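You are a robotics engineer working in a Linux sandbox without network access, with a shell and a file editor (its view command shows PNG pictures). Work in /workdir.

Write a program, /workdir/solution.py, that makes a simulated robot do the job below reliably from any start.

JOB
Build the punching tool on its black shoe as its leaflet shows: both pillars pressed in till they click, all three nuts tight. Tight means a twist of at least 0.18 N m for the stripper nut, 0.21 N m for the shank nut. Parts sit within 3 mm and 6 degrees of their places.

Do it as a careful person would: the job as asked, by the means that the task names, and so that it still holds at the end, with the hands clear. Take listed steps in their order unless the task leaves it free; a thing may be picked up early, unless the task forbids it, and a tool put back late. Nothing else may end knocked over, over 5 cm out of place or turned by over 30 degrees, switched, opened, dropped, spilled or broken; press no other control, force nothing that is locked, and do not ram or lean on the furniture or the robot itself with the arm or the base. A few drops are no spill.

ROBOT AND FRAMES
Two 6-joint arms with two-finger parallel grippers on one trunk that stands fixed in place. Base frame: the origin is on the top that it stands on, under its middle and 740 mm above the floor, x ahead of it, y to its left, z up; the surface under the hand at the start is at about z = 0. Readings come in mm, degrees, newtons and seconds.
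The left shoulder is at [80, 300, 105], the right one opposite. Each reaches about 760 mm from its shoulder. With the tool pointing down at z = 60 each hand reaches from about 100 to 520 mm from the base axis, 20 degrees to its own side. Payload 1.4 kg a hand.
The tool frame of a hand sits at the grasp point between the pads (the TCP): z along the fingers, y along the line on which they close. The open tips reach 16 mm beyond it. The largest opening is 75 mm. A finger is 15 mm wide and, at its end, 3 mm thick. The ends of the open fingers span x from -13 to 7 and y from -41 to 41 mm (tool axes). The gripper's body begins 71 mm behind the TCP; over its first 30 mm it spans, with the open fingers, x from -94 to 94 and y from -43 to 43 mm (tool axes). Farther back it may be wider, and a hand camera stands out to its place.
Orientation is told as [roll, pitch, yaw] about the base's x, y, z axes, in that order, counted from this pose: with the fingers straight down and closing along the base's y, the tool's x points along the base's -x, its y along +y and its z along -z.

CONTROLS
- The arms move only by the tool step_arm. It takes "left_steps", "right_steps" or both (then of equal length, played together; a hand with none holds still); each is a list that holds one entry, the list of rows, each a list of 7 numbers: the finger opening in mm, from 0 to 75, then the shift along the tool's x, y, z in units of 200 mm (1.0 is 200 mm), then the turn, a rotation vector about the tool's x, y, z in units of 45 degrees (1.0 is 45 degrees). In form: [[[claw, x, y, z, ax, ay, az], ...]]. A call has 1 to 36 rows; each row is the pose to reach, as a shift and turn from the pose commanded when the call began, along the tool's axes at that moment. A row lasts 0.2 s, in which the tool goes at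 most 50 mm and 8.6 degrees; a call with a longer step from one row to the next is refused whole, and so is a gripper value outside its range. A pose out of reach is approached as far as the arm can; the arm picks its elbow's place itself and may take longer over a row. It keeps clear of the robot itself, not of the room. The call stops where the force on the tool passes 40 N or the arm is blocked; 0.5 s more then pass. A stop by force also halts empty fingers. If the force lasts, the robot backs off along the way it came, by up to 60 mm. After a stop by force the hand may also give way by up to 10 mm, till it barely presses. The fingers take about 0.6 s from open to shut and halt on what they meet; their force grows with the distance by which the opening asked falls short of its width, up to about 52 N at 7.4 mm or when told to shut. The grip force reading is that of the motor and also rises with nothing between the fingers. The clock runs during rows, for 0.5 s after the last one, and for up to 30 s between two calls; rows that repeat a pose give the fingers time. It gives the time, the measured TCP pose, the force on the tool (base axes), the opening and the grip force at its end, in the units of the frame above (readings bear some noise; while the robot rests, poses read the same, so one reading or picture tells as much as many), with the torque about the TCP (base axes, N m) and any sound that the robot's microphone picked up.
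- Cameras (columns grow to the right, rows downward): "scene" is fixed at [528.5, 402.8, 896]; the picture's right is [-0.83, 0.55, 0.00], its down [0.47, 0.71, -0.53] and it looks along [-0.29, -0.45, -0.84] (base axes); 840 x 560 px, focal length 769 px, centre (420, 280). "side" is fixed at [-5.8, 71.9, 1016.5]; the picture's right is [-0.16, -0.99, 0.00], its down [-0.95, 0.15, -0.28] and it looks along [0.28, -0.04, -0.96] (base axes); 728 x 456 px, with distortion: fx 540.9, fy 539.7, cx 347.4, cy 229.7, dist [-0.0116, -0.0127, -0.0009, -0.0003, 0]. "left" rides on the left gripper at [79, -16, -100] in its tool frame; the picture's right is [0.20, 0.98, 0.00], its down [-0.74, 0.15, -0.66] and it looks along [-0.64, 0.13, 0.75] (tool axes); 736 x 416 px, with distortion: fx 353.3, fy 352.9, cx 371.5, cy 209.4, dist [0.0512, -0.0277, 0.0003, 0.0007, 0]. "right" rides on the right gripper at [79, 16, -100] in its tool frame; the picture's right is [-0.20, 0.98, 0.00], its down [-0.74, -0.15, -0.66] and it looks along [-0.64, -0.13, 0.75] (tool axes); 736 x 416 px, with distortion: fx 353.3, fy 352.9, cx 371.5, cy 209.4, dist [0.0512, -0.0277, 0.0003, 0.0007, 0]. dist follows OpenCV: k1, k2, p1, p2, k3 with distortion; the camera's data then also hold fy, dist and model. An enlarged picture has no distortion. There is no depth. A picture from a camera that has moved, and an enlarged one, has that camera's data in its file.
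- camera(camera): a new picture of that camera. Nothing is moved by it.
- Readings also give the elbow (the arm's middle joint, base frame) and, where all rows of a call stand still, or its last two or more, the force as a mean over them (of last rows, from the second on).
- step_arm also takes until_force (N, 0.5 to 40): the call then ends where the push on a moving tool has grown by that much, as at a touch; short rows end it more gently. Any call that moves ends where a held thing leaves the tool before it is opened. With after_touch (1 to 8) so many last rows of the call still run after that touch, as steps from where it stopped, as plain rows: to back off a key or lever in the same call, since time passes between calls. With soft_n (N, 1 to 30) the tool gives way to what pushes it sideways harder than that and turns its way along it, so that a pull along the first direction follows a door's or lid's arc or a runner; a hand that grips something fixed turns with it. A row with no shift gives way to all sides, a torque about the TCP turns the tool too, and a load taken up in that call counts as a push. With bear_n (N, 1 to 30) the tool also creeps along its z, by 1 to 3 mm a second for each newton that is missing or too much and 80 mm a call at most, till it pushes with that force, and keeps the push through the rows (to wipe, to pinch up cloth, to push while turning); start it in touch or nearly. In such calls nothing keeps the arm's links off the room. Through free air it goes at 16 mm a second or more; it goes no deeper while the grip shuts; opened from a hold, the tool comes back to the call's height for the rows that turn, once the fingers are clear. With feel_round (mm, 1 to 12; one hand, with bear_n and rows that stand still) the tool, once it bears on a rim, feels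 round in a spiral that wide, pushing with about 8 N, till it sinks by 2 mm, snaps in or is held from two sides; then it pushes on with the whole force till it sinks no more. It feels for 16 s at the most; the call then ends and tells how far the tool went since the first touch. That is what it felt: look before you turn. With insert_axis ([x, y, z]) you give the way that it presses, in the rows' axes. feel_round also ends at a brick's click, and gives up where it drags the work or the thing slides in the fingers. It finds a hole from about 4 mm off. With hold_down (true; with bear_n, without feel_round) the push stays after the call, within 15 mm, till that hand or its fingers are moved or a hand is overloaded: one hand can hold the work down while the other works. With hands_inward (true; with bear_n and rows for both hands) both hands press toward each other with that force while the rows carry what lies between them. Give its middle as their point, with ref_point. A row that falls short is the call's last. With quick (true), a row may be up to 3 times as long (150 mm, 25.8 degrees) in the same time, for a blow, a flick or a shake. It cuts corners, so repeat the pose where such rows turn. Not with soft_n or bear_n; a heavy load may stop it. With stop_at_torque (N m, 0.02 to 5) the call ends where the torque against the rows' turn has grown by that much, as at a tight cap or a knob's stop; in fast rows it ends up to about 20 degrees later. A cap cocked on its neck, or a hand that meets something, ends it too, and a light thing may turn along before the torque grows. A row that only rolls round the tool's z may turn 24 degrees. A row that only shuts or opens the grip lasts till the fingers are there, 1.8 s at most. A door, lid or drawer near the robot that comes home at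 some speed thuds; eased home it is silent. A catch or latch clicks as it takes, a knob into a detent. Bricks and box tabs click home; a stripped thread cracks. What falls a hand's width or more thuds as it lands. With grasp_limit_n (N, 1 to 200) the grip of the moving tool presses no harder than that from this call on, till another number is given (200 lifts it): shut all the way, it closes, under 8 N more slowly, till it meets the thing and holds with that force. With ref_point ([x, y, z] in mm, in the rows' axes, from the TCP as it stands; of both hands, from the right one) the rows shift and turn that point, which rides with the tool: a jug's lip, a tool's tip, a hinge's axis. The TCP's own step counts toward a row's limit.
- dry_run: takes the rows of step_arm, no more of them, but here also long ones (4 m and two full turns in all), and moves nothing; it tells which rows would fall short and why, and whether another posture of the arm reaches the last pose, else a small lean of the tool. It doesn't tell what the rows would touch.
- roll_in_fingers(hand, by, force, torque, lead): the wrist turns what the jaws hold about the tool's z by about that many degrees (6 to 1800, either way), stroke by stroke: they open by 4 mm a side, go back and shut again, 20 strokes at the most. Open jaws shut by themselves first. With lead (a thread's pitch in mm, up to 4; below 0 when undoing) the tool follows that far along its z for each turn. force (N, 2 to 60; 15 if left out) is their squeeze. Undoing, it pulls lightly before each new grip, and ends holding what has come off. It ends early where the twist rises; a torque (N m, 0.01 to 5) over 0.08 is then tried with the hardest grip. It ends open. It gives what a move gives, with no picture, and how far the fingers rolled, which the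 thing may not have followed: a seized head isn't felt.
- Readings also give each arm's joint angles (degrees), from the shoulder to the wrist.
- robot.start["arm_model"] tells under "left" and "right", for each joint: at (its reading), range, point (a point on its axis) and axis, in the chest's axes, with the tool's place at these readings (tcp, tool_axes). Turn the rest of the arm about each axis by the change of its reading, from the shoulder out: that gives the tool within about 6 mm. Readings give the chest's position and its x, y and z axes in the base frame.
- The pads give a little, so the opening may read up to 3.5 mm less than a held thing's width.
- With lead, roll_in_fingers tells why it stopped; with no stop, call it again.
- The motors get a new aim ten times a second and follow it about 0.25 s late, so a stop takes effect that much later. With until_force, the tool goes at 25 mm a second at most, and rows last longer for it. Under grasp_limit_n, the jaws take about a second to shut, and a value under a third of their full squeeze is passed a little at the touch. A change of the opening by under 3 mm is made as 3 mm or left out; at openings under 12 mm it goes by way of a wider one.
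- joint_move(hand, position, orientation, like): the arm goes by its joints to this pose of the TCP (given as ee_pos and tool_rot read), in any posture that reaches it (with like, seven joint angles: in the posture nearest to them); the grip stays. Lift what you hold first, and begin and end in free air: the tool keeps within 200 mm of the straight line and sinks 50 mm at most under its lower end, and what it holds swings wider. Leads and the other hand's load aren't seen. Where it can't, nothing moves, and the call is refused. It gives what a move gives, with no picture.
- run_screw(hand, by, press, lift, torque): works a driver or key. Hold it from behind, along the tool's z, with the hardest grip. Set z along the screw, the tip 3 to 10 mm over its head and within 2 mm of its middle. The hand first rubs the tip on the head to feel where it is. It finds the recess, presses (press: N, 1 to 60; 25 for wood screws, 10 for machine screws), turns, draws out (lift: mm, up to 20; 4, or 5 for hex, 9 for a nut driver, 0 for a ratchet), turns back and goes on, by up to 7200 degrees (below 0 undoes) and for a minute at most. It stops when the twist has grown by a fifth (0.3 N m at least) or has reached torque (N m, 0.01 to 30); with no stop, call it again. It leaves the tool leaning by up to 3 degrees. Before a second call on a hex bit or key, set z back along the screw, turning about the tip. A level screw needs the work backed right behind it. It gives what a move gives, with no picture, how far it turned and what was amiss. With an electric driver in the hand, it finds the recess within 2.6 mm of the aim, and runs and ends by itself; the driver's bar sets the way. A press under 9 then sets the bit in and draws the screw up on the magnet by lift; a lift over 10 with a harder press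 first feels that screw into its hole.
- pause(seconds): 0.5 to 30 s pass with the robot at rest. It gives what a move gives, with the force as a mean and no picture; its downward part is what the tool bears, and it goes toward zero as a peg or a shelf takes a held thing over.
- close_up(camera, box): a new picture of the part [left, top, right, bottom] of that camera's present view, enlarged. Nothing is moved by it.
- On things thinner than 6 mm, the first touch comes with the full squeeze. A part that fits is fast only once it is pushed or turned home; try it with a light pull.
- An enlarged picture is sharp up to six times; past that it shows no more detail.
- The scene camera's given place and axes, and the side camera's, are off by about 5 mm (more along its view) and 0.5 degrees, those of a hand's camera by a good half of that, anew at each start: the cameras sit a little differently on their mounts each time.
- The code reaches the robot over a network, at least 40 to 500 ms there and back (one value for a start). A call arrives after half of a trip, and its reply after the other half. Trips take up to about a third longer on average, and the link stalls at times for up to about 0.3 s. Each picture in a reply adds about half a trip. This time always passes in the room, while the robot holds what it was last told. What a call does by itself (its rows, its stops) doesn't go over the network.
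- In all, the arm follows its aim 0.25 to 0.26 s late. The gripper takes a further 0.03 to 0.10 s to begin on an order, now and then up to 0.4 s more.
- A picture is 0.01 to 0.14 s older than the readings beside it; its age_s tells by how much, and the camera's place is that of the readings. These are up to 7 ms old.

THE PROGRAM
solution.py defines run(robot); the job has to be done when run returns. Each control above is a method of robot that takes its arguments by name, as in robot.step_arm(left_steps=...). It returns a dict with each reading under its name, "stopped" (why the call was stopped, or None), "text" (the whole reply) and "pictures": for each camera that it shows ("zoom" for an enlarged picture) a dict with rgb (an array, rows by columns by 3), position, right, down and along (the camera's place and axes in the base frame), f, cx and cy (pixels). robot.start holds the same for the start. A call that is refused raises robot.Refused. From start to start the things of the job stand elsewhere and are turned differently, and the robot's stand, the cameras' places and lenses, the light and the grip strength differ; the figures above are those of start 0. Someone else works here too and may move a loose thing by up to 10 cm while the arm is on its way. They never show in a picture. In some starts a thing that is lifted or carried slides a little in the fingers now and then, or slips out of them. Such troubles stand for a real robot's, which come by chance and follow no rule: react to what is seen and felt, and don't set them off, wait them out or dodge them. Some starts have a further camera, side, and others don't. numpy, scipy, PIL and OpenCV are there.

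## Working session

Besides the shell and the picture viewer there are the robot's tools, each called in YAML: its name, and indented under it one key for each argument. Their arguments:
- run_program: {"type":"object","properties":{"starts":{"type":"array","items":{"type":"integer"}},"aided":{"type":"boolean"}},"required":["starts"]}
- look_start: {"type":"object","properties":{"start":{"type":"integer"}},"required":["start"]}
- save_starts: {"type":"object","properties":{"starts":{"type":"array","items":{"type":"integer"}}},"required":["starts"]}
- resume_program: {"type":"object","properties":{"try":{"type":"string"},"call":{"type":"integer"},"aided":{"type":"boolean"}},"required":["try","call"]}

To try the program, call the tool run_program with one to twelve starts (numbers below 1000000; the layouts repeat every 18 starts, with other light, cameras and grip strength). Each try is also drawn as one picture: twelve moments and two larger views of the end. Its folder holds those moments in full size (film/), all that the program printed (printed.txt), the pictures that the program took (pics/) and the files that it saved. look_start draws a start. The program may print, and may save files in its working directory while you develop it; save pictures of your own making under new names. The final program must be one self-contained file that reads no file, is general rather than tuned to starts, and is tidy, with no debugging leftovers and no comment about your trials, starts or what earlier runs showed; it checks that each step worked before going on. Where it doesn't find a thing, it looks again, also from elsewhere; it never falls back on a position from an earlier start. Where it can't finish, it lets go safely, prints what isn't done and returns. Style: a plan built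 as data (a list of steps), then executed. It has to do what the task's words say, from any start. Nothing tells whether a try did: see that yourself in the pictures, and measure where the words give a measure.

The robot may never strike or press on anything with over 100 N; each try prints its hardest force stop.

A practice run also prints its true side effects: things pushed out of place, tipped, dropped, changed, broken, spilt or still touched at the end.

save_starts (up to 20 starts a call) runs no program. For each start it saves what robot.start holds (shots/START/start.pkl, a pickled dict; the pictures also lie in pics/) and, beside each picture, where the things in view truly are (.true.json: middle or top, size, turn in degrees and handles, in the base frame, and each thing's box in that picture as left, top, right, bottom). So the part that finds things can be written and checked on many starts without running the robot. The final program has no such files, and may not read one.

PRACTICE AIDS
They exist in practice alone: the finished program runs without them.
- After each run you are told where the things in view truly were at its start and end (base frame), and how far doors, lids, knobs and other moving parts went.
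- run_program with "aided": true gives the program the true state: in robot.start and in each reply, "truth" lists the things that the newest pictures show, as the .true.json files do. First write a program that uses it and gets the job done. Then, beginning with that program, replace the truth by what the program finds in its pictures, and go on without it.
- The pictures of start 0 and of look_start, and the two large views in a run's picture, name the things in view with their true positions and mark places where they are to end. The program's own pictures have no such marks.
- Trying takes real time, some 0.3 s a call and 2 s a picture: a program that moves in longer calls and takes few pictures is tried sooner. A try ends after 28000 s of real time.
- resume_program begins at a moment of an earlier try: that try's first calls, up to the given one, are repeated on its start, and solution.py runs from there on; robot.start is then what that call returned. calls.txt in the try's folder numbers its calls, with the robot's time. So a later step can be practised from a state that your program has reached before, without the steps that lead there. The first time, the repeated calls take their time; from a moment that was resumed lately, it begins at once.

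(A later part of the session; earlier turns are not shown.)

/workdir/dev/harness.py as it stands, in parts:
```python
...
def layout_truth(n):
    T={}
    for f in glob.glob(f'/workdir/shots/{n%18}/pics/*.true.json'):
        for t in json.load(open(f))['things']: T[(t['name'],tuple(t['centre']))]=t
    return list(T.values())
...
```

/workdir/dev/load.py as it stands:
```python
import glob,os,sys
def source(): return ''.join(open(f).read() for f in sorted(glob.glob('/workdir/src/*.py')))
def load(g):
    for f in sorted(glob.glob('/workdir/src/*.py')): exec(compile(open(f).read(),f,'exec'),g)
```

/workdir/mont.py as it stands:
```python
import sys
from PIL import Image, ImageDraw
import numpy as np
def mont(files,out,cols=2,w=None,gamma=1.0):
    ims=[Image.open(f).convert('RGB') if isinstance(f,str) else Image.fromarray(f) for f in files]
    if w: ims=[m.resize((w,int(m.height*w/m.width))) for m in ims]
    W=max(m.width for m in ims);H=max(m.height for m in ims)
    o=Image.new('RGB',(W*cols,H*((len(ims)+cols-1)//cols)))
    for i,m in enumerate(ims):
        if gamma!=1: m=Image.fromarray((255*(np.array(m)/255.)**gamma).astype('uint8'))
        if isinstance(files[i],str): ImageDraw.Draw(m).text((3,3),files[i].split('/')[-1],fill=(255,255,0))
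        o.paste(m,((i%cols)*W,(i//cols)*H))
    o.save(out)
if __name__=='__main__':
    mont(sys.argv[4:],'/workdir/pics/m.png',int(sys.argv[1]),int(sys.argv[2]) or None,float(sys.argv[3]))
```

```bash
cd /workdir; ls shots/7 shots/7/pics 2>/dev/null; cat dev/harness.py
```

```text
shots/7:
pics
start.pkl

shots/7/pics:
000_left.json
000_left.png
000_left.true.json
000_right.json
000_right.png
000_right.true.json
000_scene.json
000_scene.png
000_scene.true.json
000_side.json
000_side.png
000_side.true.json
"""Practice only: logging proxy, overlays, checkpoints, truth."""
import sys,pickle,json,glob,time,os,io
sys.path.insert(0,'/workdir/dev');sys.path.insert(0,'/workdir')
from load import load
load(globals())
from mont import mont
from PIL import Image
np.set_printoptions(suppress=True,linewidth=200,precision=2)
LOG=None;DRY=0;G=globals()
def log(*a):
    global LOG
    if LOG is None: LOG=open('log.txt','a')
    print(*a,file=LOG,flush=True)
def say(*a): print(*a,flush=True);log('>>',*a)
class Proxy:
    def __init__(s,robot): s.r=robot;s.start=robot.start;s.Refused=robot.Refused;s.n=0;s.truth=[];s.t=robot.start.get('time_s',0);s.last=robot.start;s.real=0
    def __getattr__(s,name):
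        f=getattr(s.r,name)
        def call(**kw):
            t=time.time();r=f(**kw);s.n+=1;s.real+=time.time()-t
            if 'truth' in r and r.get('pictures'): s.truth=r['truth']
            if 'time_s' in r:
                s.t=r['time_s'];s.last=r;h=kw.get('hand') or ('left' if 'left_steps' in kw else 'right')
                extra=[l for l in r['text'].split('\n') if not l.startswith(('time_s','left_','right_','chest')) and 'joints allow' not in l]
                log(s.n,name,h,'t',s.t,'rows',len(kw.get(h+'_steps',[[]])[0]),{k:v for k,v in kw.items() if 'steps' not in k and k not in('hand','position','orientation')} or '',r[h+'_ee_pos'],r[h+'_tool_rot'],'F',r[h+'_force'],'T',r[h+'_ft_torque'],'w',r[h+'_width'],r[h+'_grip_force'],r['stopped'] or '',' | '.join(extra))
            elif name=='dry_run':
                s.n-=DRY
                if 'every row' not in r['text']: log(s.n,'VET',r['text'][:250].replace('\n',' '))
            else: log(s.n,name,kw)
            return r
        return call
KINDS={k.name:k for k in G.values() if isinstance(k,Kind)}
KINDS['row of the leaflets']=BACKDROP
NAMES={'die shoe':SHOE,'die spring':SPRING,'round die':DIE,'stripper bar':BAR,'punch plate':PLATE,'round punch':PUNCH,'guide pillar':PILLAR,'stripper nut':NUT,'shank nut':SHANK}
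def true_pose(t):
    k=NAMES[t['name']];c=t['centre'];yaw=t['yaw']*DEG
    if t['tilt']>45:
        p=on_table(k.lying,0,0,yaw+(np.pi if k is SHANK else 0));m=p[:3,:3]@k.middle+p[:3,3];return shift(c[0]-m[0],c[1]-m[1])@p
    return shift(c[0],c[1],t['foot_top_z'][0])@turn('z',yaw+(np.pi/2 if k is BAR else 0))
def truth_things(truth):
    out=[Thing(NAMES[t['name']],true_pose(t)) for t in truth if t['name'] in NAMES]
    p=[t for t in out if t.kind is PUNCH][0].pose[:3,3]
    return out+[Thing(RACK,on_table(RACK.standing,p[0],p[1],np.pi/2)),Thing(LEAFLET,shift(p[0]+115,p[1]-199)),Thing(LEAFLET,shift(p[0]+112,p[1]+395))]
def layout_truth(n):
    T={}
    for f in glob.glob(f'/workdir/shots/{n%18}/pics/*.true.json'):
        for t in json.load(open(f))['things']: T[(t['name'],tuple(t['centre']))]=t
    return list(T.values())
def start_number(): return int(os.getcwd().split('start')[-1].split('_')[0])
def rgb_of(view,gamma=.7): return np.ascontiguousarray((255*((np.exp(view.image)-14).clip(0,255)/255)**gamma).astype('uint8'))
def draw(im,view,shape,pose,screens=(),col=(0,255,0)):
    p,a,n=view.outline(shape,pose,screens)
    for u in view.project(a): cv2.circle(im,(int(u[0]*16),int(u[1]*16)),14,col,-1,cv2.LINE_AA,4)
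    return im
CUR={}
def watch():
    f0=G['fit']
    def fit(sightings,start,*a,**k):
        x,C=f0(sightings,start,*a,**k)
        if CUR.get('mute'): return x,C
        os.makedirs('fits',exist_ok=True);n=CUR['robot'].n
        for v in {s.view for s in sightings}:
            im=CUR['im'] if CUR.get('view') is v else rgb_of(v)
            for s in sightings:
                if s.view is v: draw(im,v,s.shape,s.place(x),s.screens)
            CUR['im'],CUR['view']=im,v
            Image.fromarray(im).save('fits/%04d.jpg'%n,quality=88)
        pickle.dump([(s.view.pose,s.place(x),s.support,next((k.name for k in KINDS.values() if k.shape is s.shape),None),s.view.screens[0][1] if s.view.screens else None) for s in sightings],open('fits/%04d.pkl'%n,'ab'))
        log('   fit',x[:3],np.degrees(x[3:6]),'sd',np.sqrt(np.diag(C))[:3],'sup',[(round(s.support,2),s.count) for s in sightings])
        return x,C
    G['fit']=fit
    s0=Cell.snap
    def snap(cell,camera,*a,**k):
        v=s0(cell,camera,*a,**k);os.makedirs('snaps',exist_ok=True);w=copy.copy(v);w.image=None;w.answers={}
        jpg=cv2.imencode('.png',np.rint(np.exp(v.image)-14).clip(0,255).astype('uint8'))[1] if CUR.get('keep',True) else None
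        with open('snaps/%04d_%s.pkl'%(CUR['robot'].n,sys._getframe(1).f_code.co_name),'wb') as f: P(f).dump((cell,w,jpg,camera.name,CUR.get('subject')))
        return v
    Cell.snap=snap
    l0=Cell.look_at
    def look_at(cell,arm,thing,*a,**k):
        CUR['subject']=thing;m=thing.middle;r=l0(cell,arm,thing,*a,**k);log('LOOK',thing.kind.name,m,thing.middle-m,r,thing.propped);CUR['subject']=None;return r
    Cell.look_at=look_at
    c0=Cell.check_seat
    def check_seat(cell,arm,thing,lead_in,doubts):
        CUR['subject']=thing;m=CUR.get('mute');CUR['mute']=True;r=c0(cell,arm,thing,lead_in,doubts);CUR['mute']=m;log('   doubts',[round(d[0]) for d in doubts]);log('SEAT',thing.kind.name,r,thing.seat is not None);CUR['subject']=None;return r
    Cell.check_seat=check_seat
    n0=G['next_leg']
    def next_leg(*a):
        t=time.time();l=n0(*a);log('LEG',l.thing.kind.name,l.arm.name,'tilt',round(l.grasp.tilt/DEG),'cost',round(l.cost,1),'seat' if l.end.seat is not None else l.end.pose[:3,3],'%.0fs'%(time.time()-t));return l
    G['next_leg']=next_leg
    p0=Arm.play
    def play(arm,*a,**k):
        r=p0(arm,*a,**k);i=CUR.get('ins')
        if i and i.arm is arm and arm.held is i.thing and i.height<i.lead_in+8: log('   AT',(inv(i.cell.shoe.pose@i.seat)@arm.held.pose)[:3,3].round(1),sys._getframe(1).f_code.co_name)
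        return r
    Arm.play=play
    i0=Insertion.__init__
    def init(s,*a): i0(s,*a);CUR['ins']=s
    Insertion.__init__=init
    m0=Cell.settle
    def settle(*a):
        m=CUR.get('mute');CUR['mute']=True;r=m0(*a);CUR['mute']=m;log('   settle',round(r[0],2));return r
    Cell.settle=settle
class P(pickle.Pickler):
    def persistent_id(s,o):
        if isinstance(o,Proxy): return 'robot'
        if isinstance(o,Kind): return o.name
class U(pickle.Unpickler):
    def persistent_load(s,p): return CUR.get('robot') if p=='robot' else KINDS[p]
    def find_class(s,m,n): return G[n] if n in G and m in('harness','__main__','builtins','dbg') and isinstance(G[n],type) else super().find_class(m,n)
def save(cell,tag,extra=None):
    r=CUR['robot'];os.makedirs('ck',exist_ok=True)
    with open('ck/%04d_%s.pkl'%(r.n,tag),'wb') as f: P(f).dump((r.n,r.t,cell,extra))
    say('ck',r.n,tag,'t',r.t,'real',round(time.time()-CUR['t0']),'in calls',round(r.real))
def restore(path):
    n,t,cell,extra=U(open(glob.glob('/workdir/runs/'+path)[0],'rb')).load()
    if CUR.get('robot'): CUR['robot'].n=n
    for a in cell.arms: a.__dict__.setdefault('heard','');a.__dict__.setdefault('barred',np.zeros((0,6)))
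    cell.__dict__.setdefault('anchor',levelled(cell.shoe) if hasattr(cell.shoe,'propped') else None)
    for t in cell.things: t.__dict__.setdefault('propped',False)
    return cell,extra
def load_snap(path):
    cell,v,png,name,thing=U(open(glob.glob('/workdir/runs/'+path)[0],'rb')).load()
    v.image=np.log(cv2.imdecode(png,1).astype(np.float32)+14);return cell,v,name,thing
def begin(robot):
    CUR['robot']=Proxy(robot);CUR['t0']=time.time();watch();return CUR['robot']
def off(arm,goal): 
    e=inv(goal)@arm.tool;return np.r_[arm.tool[:3,3]-goal[:3,3],np.degrees(step_of(e)[3:])]
def gauge(c,T):
    S=[t for t in T if t.kind is SHOE][0].pose
    if S[:2,0]@c.shoe.pose[:2,0]<0: S=S@turn('z',np.pi)
    return c.shoe.pose@inv(S)
def report(c,T):
    Gg=gauge(c,T);o=['G%s'%np.rint(step_of(Gg)[[0,1,5]]*[1,1,573]).astype(int)]
    for t in c.things:
        L=[x for x in T if x.kind is t.kind]
        if L and t.kind is not SHOE and t.seat is None:
            x=min(L,key=lambda x:norm(x.middle-t.middle));d=t.middle-Thing(t.kind,Gg@x.pose).middle
            o.append('%s%s%s%s'%(t.kind.name.split()[-1][:5] if t.kind is not SHANK else 'shank','P'*int(t.propped),np.rint(d).astype(int),'' if t.upright else 'a%d'%(angle_between(t.pose[:3,2],x.pose[:3,2])/DEG)))
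    return ' '.join(o)
def judged(v,shape,pose,screens=(),im=None,gamma=.7):
    im=rgb_of(v,gamma) if im is None else im
    p,a,n=v.outline(shape,inv(v.pose)@pose,screens)
    if len(p)<2: return im
    size=a[:,2]/v.f;px=v.project(a);miss,clear=v.find_edges(px,n,max(2.,.6/np.median(size)));ok=clear*(abs(miss)<np.maximum(1.2,.5/size))
    for u,k in zip(px,ok): cv2.circle(im,(int(u[0]*16),int(u[1]*16)),18,(int(255*(1-k)),int(255*k),0),-1,cv2.LINE_AA,4)
    return im
def snaps(pat,kinds=None):
    for f in sorted(glob.glob('/workdir/runs/'+pat)):
        f=f[len('/workdir/runs/'):];cell,v,name,thing=load_snap(f)
        if kinds is None or (thing and thing.kind in kinds): yield f,cell,v,name,thing
def true_for(f,cell,thing):
    T=truth_things(layout_truth(int(f.split('start')[1].split('/')[0].split('_')[0])));Gg=gauge(cell,T)
    return min([Thing(t.kind,Gg@t.pose) for t in T if t.kind is thing.kind],key=lambda t:norm(t.middle-thing.middle))

import traceback
def drive(robot,ck=None,first=0,last=99):
    robot=begin(robot);CUR['keep']=True
    if ck: cell,first=restore(ck)
    else: cell=Cell(robot)
    notes=[]
    for k,step in list(enumerate(PLAN))[first:last]:
        log('STEP',k,step.what)
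        for attempt in range(ATTEMPTS):
            try:
                if attempt: G['recover'](cell)
                if attempt==2: G['check_parts'](cell)
                step.action(cell,*step.arguments);break
            except Exception as e:
                if not isinstance(e,Trouble): log(traceback.format_exc())
                say('!',k,robot.n,str(e)[:100],'/'.join(f.name for f in traceback.extract_tb(e.__traceback__)[1:5]))
                os.makedirs('ck',exist_ok=True)
                with open('ck/%04d_trouble.pkl'%robot.n,'wb') as f: P(f).dump((robot.n,robot.t,cell,k))
        else:
            say('GAVE UP at',k,step.what)
            with contextlib.suppress(Trouble,robot.Refused): G['recover'](cell)
            return cell
        os.makedirs('ck',exist_ok=True)
        with open('ck/%04d_s%02d.pkl'%(robot.n,k+1),'wb') as f: P(f).dump((robot.n,robot.t,cell,k+1))
        log('ck',robot.n,k+1,'t',robot.t,'real',round(time.time()-CUR['t0']))
        if k==1: log(report(cell,truth_things(layout_truth(start_number()))))
    say('DONE t',robot.t,'real',round(time.time()-CUR['t0']));return cell
```

look_start:
  start: 7

```text
time_s: 0.0
left_ee_pos: [396.8, 296.8, 109.9]
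left_tool_rot: [-0.2, 1.4, 0.1]
left_force: [-0.1, -0.4, -0.1]
left_ft_torque: [0.0, -0.02, 0.0]
left_width: 74.9
left_grip_force: 0.0
left_joint angles: [0.4, 25.7, 0.0, 76.6, 79.1, 89.8, 0.5]
left_elbow: [194.8, 299.0, 343.0]
right_ee_pos: [396.3, -297.0, 118.3]
right_tool_rot: [0.2, 2.4, -0.2]
right_force: [-0.1, 0.7, 0.7]
right_ft_torque: [0.03, 0.01, 0.01]
right_width: 74.9
right_grip_force: 0.0
right_joint angles: [0.3, 26.7, 0.0, 73.5, 82.2, 89.8, 0.6]
right_elbow: [198.9, -299.1, 340.8]
chest position: [-0.0, -0.0, 104.9]
chest axes: [[1.0, 0.0, 0.0], [0.0, 1.0, 0.0], [0.0, 0.0, 1.0]]
pictures: runs/041_start7/pics/000_scene.png, runs/041_start7/pics/000_right.png, runs/041_start7/pics/000_left.png, runs/041_start7/pics/000_side.png
```

View /workdir/runs/041_start7/pics/000_scene.png

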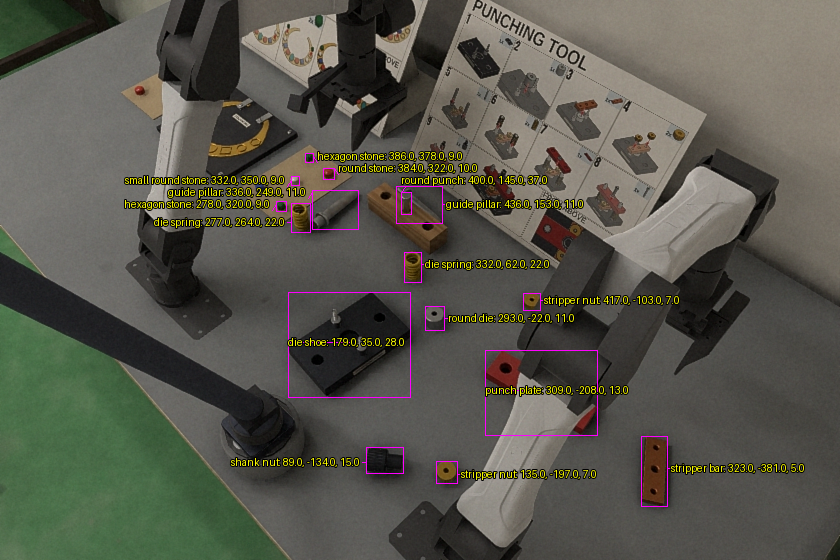

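```bash
cd /workdir/dev; cat > /tmp/p.py <<'E'
from harness import *
for n in (7,4,0,3):
    print('layout',n)
    for t in layout_truth(n):
        if t['name'] in ('guide pillar','round punch','die shoe'): print('  ',t['name'],t['centre'],t['yaw'],t['tilt'],t.get('size'))
E
PYTHONPATH=. python /tmp/p.py
```

```text
Traceback (most recent call last):
  File "/tmp/p.py", line 1, in <module>
    from harness import *
  File "/workdir/dev/harness.py", line 5, in <module>
    load(globals())
    ~~~~^^^^^^^^^^^
  File "/workdir/dev/load.py", line 4, in load
    for f in sorted(glob.glob('/workdir/src/*.py')): exec(compile(open(f).read(),f,'exec'),g)
                                                     ~~~~^^^^^^^^^^^^^^^^^^^^^^^^^^^^^^^^^^^^
  File "/workdir/src/a_geom.py", line 12, in <module>
    import cv2
ModuleNotFoundError: No module named 'cv2'
```

```bash
cd /workdir/dev; echo $PYTHONPATH; cat > /workdir/dev/py <<'E'
#!/bin/bash
cd /workdir/dev; OMP_NUM_THREADS=1 PYTHONPATH=/workdir/dev:$PYTHONPATH exec python "$@"
E
chmod +x py; ./py /tmp/p.py
```

```text
layout 7
   die shoe [179.0, 35.0, 28.0] -5.0 0 [150.0, 90.0, 55.0]
   round punch [400.0, 145.0, 37.0] -90.0 0 [15.0, 15.0, 65.0]
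   guide pillar [436.0, 153.0, 11.0] -92.0 94 [26.0, 26.0, 99.0]
   guide pillar [336.0, 249.0, 11.0] 8.0 94 [26.0, 26.0, 99.0]
layout 4
   die shoe [324.0, -172.0, 28.0] -89.0 0 [150.0, 90.0, 55.0]
   round punch [400.0, 45.0, 37.0] -90.0 0 [15.0, 15.0, 65.0]
   guide pillar [431.0, -28.0, 11.0] -144.0 94 [26.0, 26.0, 99.0]
   guide pillar [249.0, 60.0, 11.0] -86.0 94 [26.0, 26.0, 99.0]
layout 0
   die shoe [330.0, -50.0, 28.0] -90.0 0 [150.0, 90.0, 55.0]
   round punch [400.0, 145.0, 37.0] -90.0 0 [15.0, 15.0, 65.0]
   guide pillar [443.0, 104.0, 11.0] -83.0 94 [26.0, 26.0, 99.0]
   guide pillar [442.0, -199.0, 11.0] 160.0 94 [26.0, 26.0, 99.0]
layout 3
   die shoe [340.0, -41.0, 28.0] -169.0 0 [150.0, 90.0, 55.0]
   round punch [350.0, 95.0, 37.0] -90.0 0 [15.0, 15.0, 65.0]
   guide pillar [360.0, 185.0, 11.0] 159.0 94 [26.0, 26.0, 99.0]
   guide pillar [153.0, -28.0, 11.0] -5.0 94 [26.0, 26.0, 99.0]
```

```bash
cd /workdir; cat src/d_view.py
```

```text
# ---------------------------------------------------------------- pictures and fitting shapes to them

class Lens:
    """A camera without its picture. pose is the camera's: x right, y down, z ahead."""

    def __init__(self, picture):
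        self.f, self.centre = picture['f'], np.array([picture['cx'], picture['cy']]) - .5
        self.size = np.array(picture['rgb'].shape[1::-1])
        axes = np.array([picture['right'], picture['down'], picture['along']]).T
        self.pose = self.given = pose_of(Rotation.from_matrix(axes).as_matrix(), picture['position'])
        self.screens = []  # (shape, its pose from the camera, margin) of the robot's own parts

    def project(self, points):
        """Pixels of points that are given in the camera's frame."""
        return self.f * points[..., :2] / np.maximum(points[..., 2:], 1.) + self.centre

    def box_round(self, points, margin):
        """The part of the picture, for a close-up, that holds the points and margin mm round them."""
        pixels = self.project(points)
        low, high = pixels.min(0).clip(0, self.size), pixels.max(0).clip(0, self.size)
        span = high - low + 2 * margin * self.f / max(np.median(points[:, 2]), 50)
        half = self.size / 2 * np.clip((span / self.size).max(), 1 / 6, 1)
        middle = ((low + high) / 2).clip(half, self.size - half)
        return np.rint(np.r_[middle - half, middle + half]).astype(int).tolist()

    def shows(self, points, screens=(), border=3, whole=False):
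        pixels = self.project(points)
        seen = (points[:, 2] > 10) & ((pixels > border) & (pixels < self.size - 1 - border)).all(1)
        for shape, pose, margin in () if whole else [*self.screens, *screens]:
            if seen.any():
                back = inv(pose)
                seen[seen] = ~shape.hides(back[:3, 3], carry(back, points[seen]), margin)
        return seen

    def outline(self, shape, pose, screens=(), whole=False):
        """The visible edge points of a shape at a pose (from the camera), their pixels and normals."""
        points, tangents = shape.edges(inv(pose)[:3, 3])
        ahead = carry(pose, points)
        seen = slice(None) if whole else self.shows(ahead, screens)
        points, ahead, tangents = points[seen], ahead[seen], tangents[seen] @ pose[:3, :3].T
        along = tangents[:, :2] - ahead[:, :2] * tangents[:, 2:] / ahead[:, 2:]
        keep = norm(along, axis=1) > .25
        return points[keep], ahead[keep], unit(along[keep, ::-1] * [-1, 1])


def cells_of(pixels, scale, chart):
    """Rows and columns of the pixels in a chart that has cells of scale x scale pixels and a rim of one cell."""
    cells = np.rint((pixels - scale // 2) / scale + 1).astype(int)
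    return cells[..., 1].clip(0, chart.shape[0] - 1), cells[..., 0].clip(0, chart.shape[1] - 1)


class View(Lens):
    """One picture, free of distortion."""

    def __init__(self, picture):
        super().__init__(picture)
        rgb = picture['rgb']
        if picture.get('dist') is not None:
            lens = np.array([[self.f, 0, self.centre[0]], [0, picture['fy'], self.centre[1]], [0, 0, 1]])
            plain = lens.copy()
            plain[1, 1] = self.f
            rgb = cv2.undistort(rgb, lens, np.array(picture['dist'], float), None, plain)
        self.image = np.log(rgb.astype(np.float32) + 14)
        self.answers = {}

    def find_edges(self, pixels, normals, reach):
        """For each pixel, the offset along its normal to the likeliest edge, and that edge's clearness."""
        stride = max(1., reach / 14)
        count = int(np.ceil(reach / stride)) + 3
        image = self.blurred(.6 * round(stride) + .15)
        offsets = np.arange(-count, count + 1) * stride
        grid = (pixels[:, None, None] + offsets[:, None, None] * normals[:, None, None]
                + np.arange(-3, 4)[:, None] * stride * (normals[:, ::-1] * [1, -1])[:, None, None])
        grid = grid.reshape(len(pixels), -1, 2).astype(np.float32)
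        samples = cv2.remap(image, grid, None, cv2.INTER_LINEAR, borderMode=cv2.BORDER_REPLICATE)
        profile = samples.reshape(len(pixels), len(offsets), -1, 3).mean(2)
        slope = norm(profile[:, 2:] - profile[:, :-2], axis=2)
        before, middle, after = slope[:, :-2], slope[:, 1:-1], slope[:, 2:]
        floor = max(.045, 2.2 * np.percentile(slope, 30))
        clear = np.where((middle >= before) & (middle > after), middle ** 2 / (middle ** 2 + floor ** 2), 0)
        offsets = offsets[2:-2]
        best = np.argmax(clear * middle ** .25 * np.exp(-.7 * (offsets / reach) ** 2), 1)
        pick = np.arange(len(pixels)), best
        bend = np.minimum(before[pick] - 2 * middle[pick] + after[pick], -1e-6)
        return offsets[best] + stride * np.clip((before[pick] - after[pick]) / (2 * bend), -.5, .5), clear[pick]

    def blurred(self, sigma):
        if sigma not in self.answers:
            self.answers[sigma] = cv2.GaussianBlur(self.image, (0, 0), sigma)
        return self.answers[sigma]

    def has_colour(self, colour, zoom):
        """A chart of the pixels that have this colour; steel also has to shine out of its surroundings."""
        red, green, blue = cv2.split(self.blurred(1.15))
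        tints = np.dstack([green, red - green, green - blue])
        off = tints - np.median(tints[:len(tints) // 2:5, ::5], (0, 1)) - colour
        same = (abs(off[..., 0]) < .65) & (norm(off[..., 1:], axis=2) < .1 + .3 * norm(colour[1:]))
        if colour is STEEL:
            same &= cv2.morphologyEx(green, cv2.MORPH_TOPHAT, np.ones((int(28 * zoom),) * 2)) > .14
        return np.pad(same.astype(np.float32), 1)

    def edge_maps(self, scale):
        """How clearly an edge runs through each cell of scale x scale pixels, for 8 directions."""
        if ('edges', scale) not in self.answers:
            image = cv2.GaussianBlur(self.image, (0, 0), .55 * scale + .25)
            image = image[scale // 2::scale, scale // 2::scale]
            gx, gy = (cv2.Sobel(image, cv2.CV_32F, k, 1 - k) / 4 for k in (1, 0))
            floor = max(.08, 2.5 * float(np.median(norm(gx, axis=2))))
            maps = []
            for angle in np.arange(8) * np.pi / 8:
                cos, sin = np.float32(np.cos(angle)), np.float32(np.sin(angle))
                across = ((gx * cos + gy * sin) ** 2).sum(2)
                along = ((gy * cos - gx * sin) ** 2).sum(2)
                clear = (across - 2 * along).clip(0) / (across + along + floor ** 2)
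                maps.append(np.pad(clear - .5 * cv2.blur(clear, (11, 11)), 1))
            self.answers['edges', scale] = np.array(maps, np.float32)
        return self.answers['edges', scale]

    def edge_score(self, pixels, normals, scale):
        """Looks up the edge maps; pixels outside the picture count as no edge."""
        direction = np.rint(np.arctan2(normals[..., 1], normals[..., 0]) * 8 / np.pi).astype(int) % 8
        maps = self.edge_maps(scale)
        return maps[direction, *cells_of(pixels, scale, maps[0])]

    def best_slide(self, outlines, reach):
        """The shift in the picture, of up to reach pixels, that lays the outlines best on its edges."""
        pixels = self.project(np.vstack([o[1] for o in outlines]))
        normals = np.vstack([o[2] for o in outlines])
        if len(pixels) < 8:
            return np.zeros(2)
        thin, scale = 1 + len(pixels) // 260, int(np.clip(reach // 22, 2, 6))
        steps = np.arange(-int(reach / scale), int(reach / scale) + 1) * scale
        slides = np.stack(np.meshgrid(steps, steps), -1).reshape(-1, 2)
        score = self.edge_score(pixels[::thin] + slides[:, None], normals[::thin], scale).mean(1)
        return slides[np.argmax(score * (1 - .2 * (norm(slides, axis=1) / reach) ** 2))].astype(float)


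def sides(pixels):
    """Splits the points of an outline lengthwise into two halves."""
    offsets = pixels - pixels.mean(0)
    return np.array_split(np.argsort(offsets @ np.linalg.svd(offsets, full_matrices=False)[2][1]), 2)


class Sighting:
    """A shape in a view; place(x) gives its pose from the camera for the unknowns x."""

    def __init__(self, view, shape, screens, place):
        self.view, self.shape, self.place, self.screens = view, shape, place, screens
        self.support, self.count = 0., 0  # the share of its outline's points that lie on edges, and their number
        self.weaker_side = 0.  # that share on the side of the outline where it is less

    def outline(self, x):
        return self.view.outline(self.shape, self.place(x), self.screens)

    def equations(self, x, reach, slide=None):
        """Rows of the linearised fit in mm: their gradients, misses and clearness."""
        view, pose = self.view, self.place(x)
        points, ahead, normals = self.outline(x)
        self.count, self.support, self.weaker_side = len(points), 0., 0.
        if len(points) < 4:
            return np.zeros((0, len(x))), np.zeros(0), np.zeros(0), np.zeros(0)
        size = ahead[:, 2] / view.f
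        if slide is None:
            miss, clear = view.find_edges(view.project(ahead), normals, max(2., reach / np.median(size)))
        else:
            miss, clear = normals @ slide, np.ones(len(points))
        push = np.c_[normals, -np.sum(normals * ahead[:, :2], 1) / ahead[:, 2]] @ pose[:3, :3]
        back = inv(pose)
        change = np.array([back @ self.place(x + step) - np.eye(4) for step in np.eye(len(x)) * 1e-5]) * 1e5
        twist = np.c_[change[:, :3, 3], change[:, 2, 1], change[:, 0, 2], change[:, 1, 0]]
        hits = clear * (abs(miss) < np.maximum(1.2, .5 / size))
        self.support, self.weaker_side = hits.mean(), min(hits[side].mean() for side in sides(view.project(ahead)))
        return np.c_[push, np.cross(points, push)] @ twist.T, miss * size, clear, np.hypot(.2, .5 * size)


NARROW = (3., 2., 1.2, .8, .6)
WIDE = (6., 4.5, *NARROW)


def fit(sightings, start, spread, search=0., reaches=NARROW):
    """Moves the unknowns till the shapes lie on the pictures' edges.

    spread is how uncertain the start is (deviations or a covariance), search how far in mm the
    shapes may lie from it in the pictures. Gives the unknowns and their covariance.
    """
    start = np.array(start, float)
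    prior = inv(np.diag(np.square(spread)) if np.ndim(spread) == 1 else spread)
    x, known = start, prior
    for reach in ([None] if search else []) + list(reaches):
        slides = {}
        for view in {s.view for s in sightings} if reach is None else ():
            outlines = [s.outline(x) for s in sightings if s.view is view]
            depths = np.concatenate([o[1][:, 2] for o in outlines])
            if len(depths):
                slides[view] = view.best_slide(outlines, search * view.f / np.median(depths))
        rows = [s.equations(x, reach, slides.get(s.view)) for s in sightings]
        share = np.concatenate([np.full(len(r[1]), 25 / (25 + len(r[1]))) for r in rows])
        gradient, miss, clear, noise = (np.concatenate(column) for column in zip(*rows))
        step = np.zeros(len(x))
        for narrowing in (1., .6, .4, .3):
            scale = np.maximum(noise, (reach or 8.) * narrowing)
            left = miss - gradient @ step
            weight = share * clear / (1 + (left / scale) ** 2) ** 2 / np.maximum(noise, .4 * scale) ** 2
            known = prior + gradient.T @ (weight[:, None] * gradient)
            step = np.linalg.solve(known, prior @ (start - x) + gradient.T @ (weight * miss))
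        x = x + step
    for sighting in sightings:
        sighting.equations(x, .6)
    return x, inv(known)



class FixedCamera:
    def __init__(self, robot, name):
        self.name, self.lens = name, Lens(robot.start['pictures'][name])
        self.eye = self.lens.given

    def locate(self, view):
        view.pose = self.eye
```

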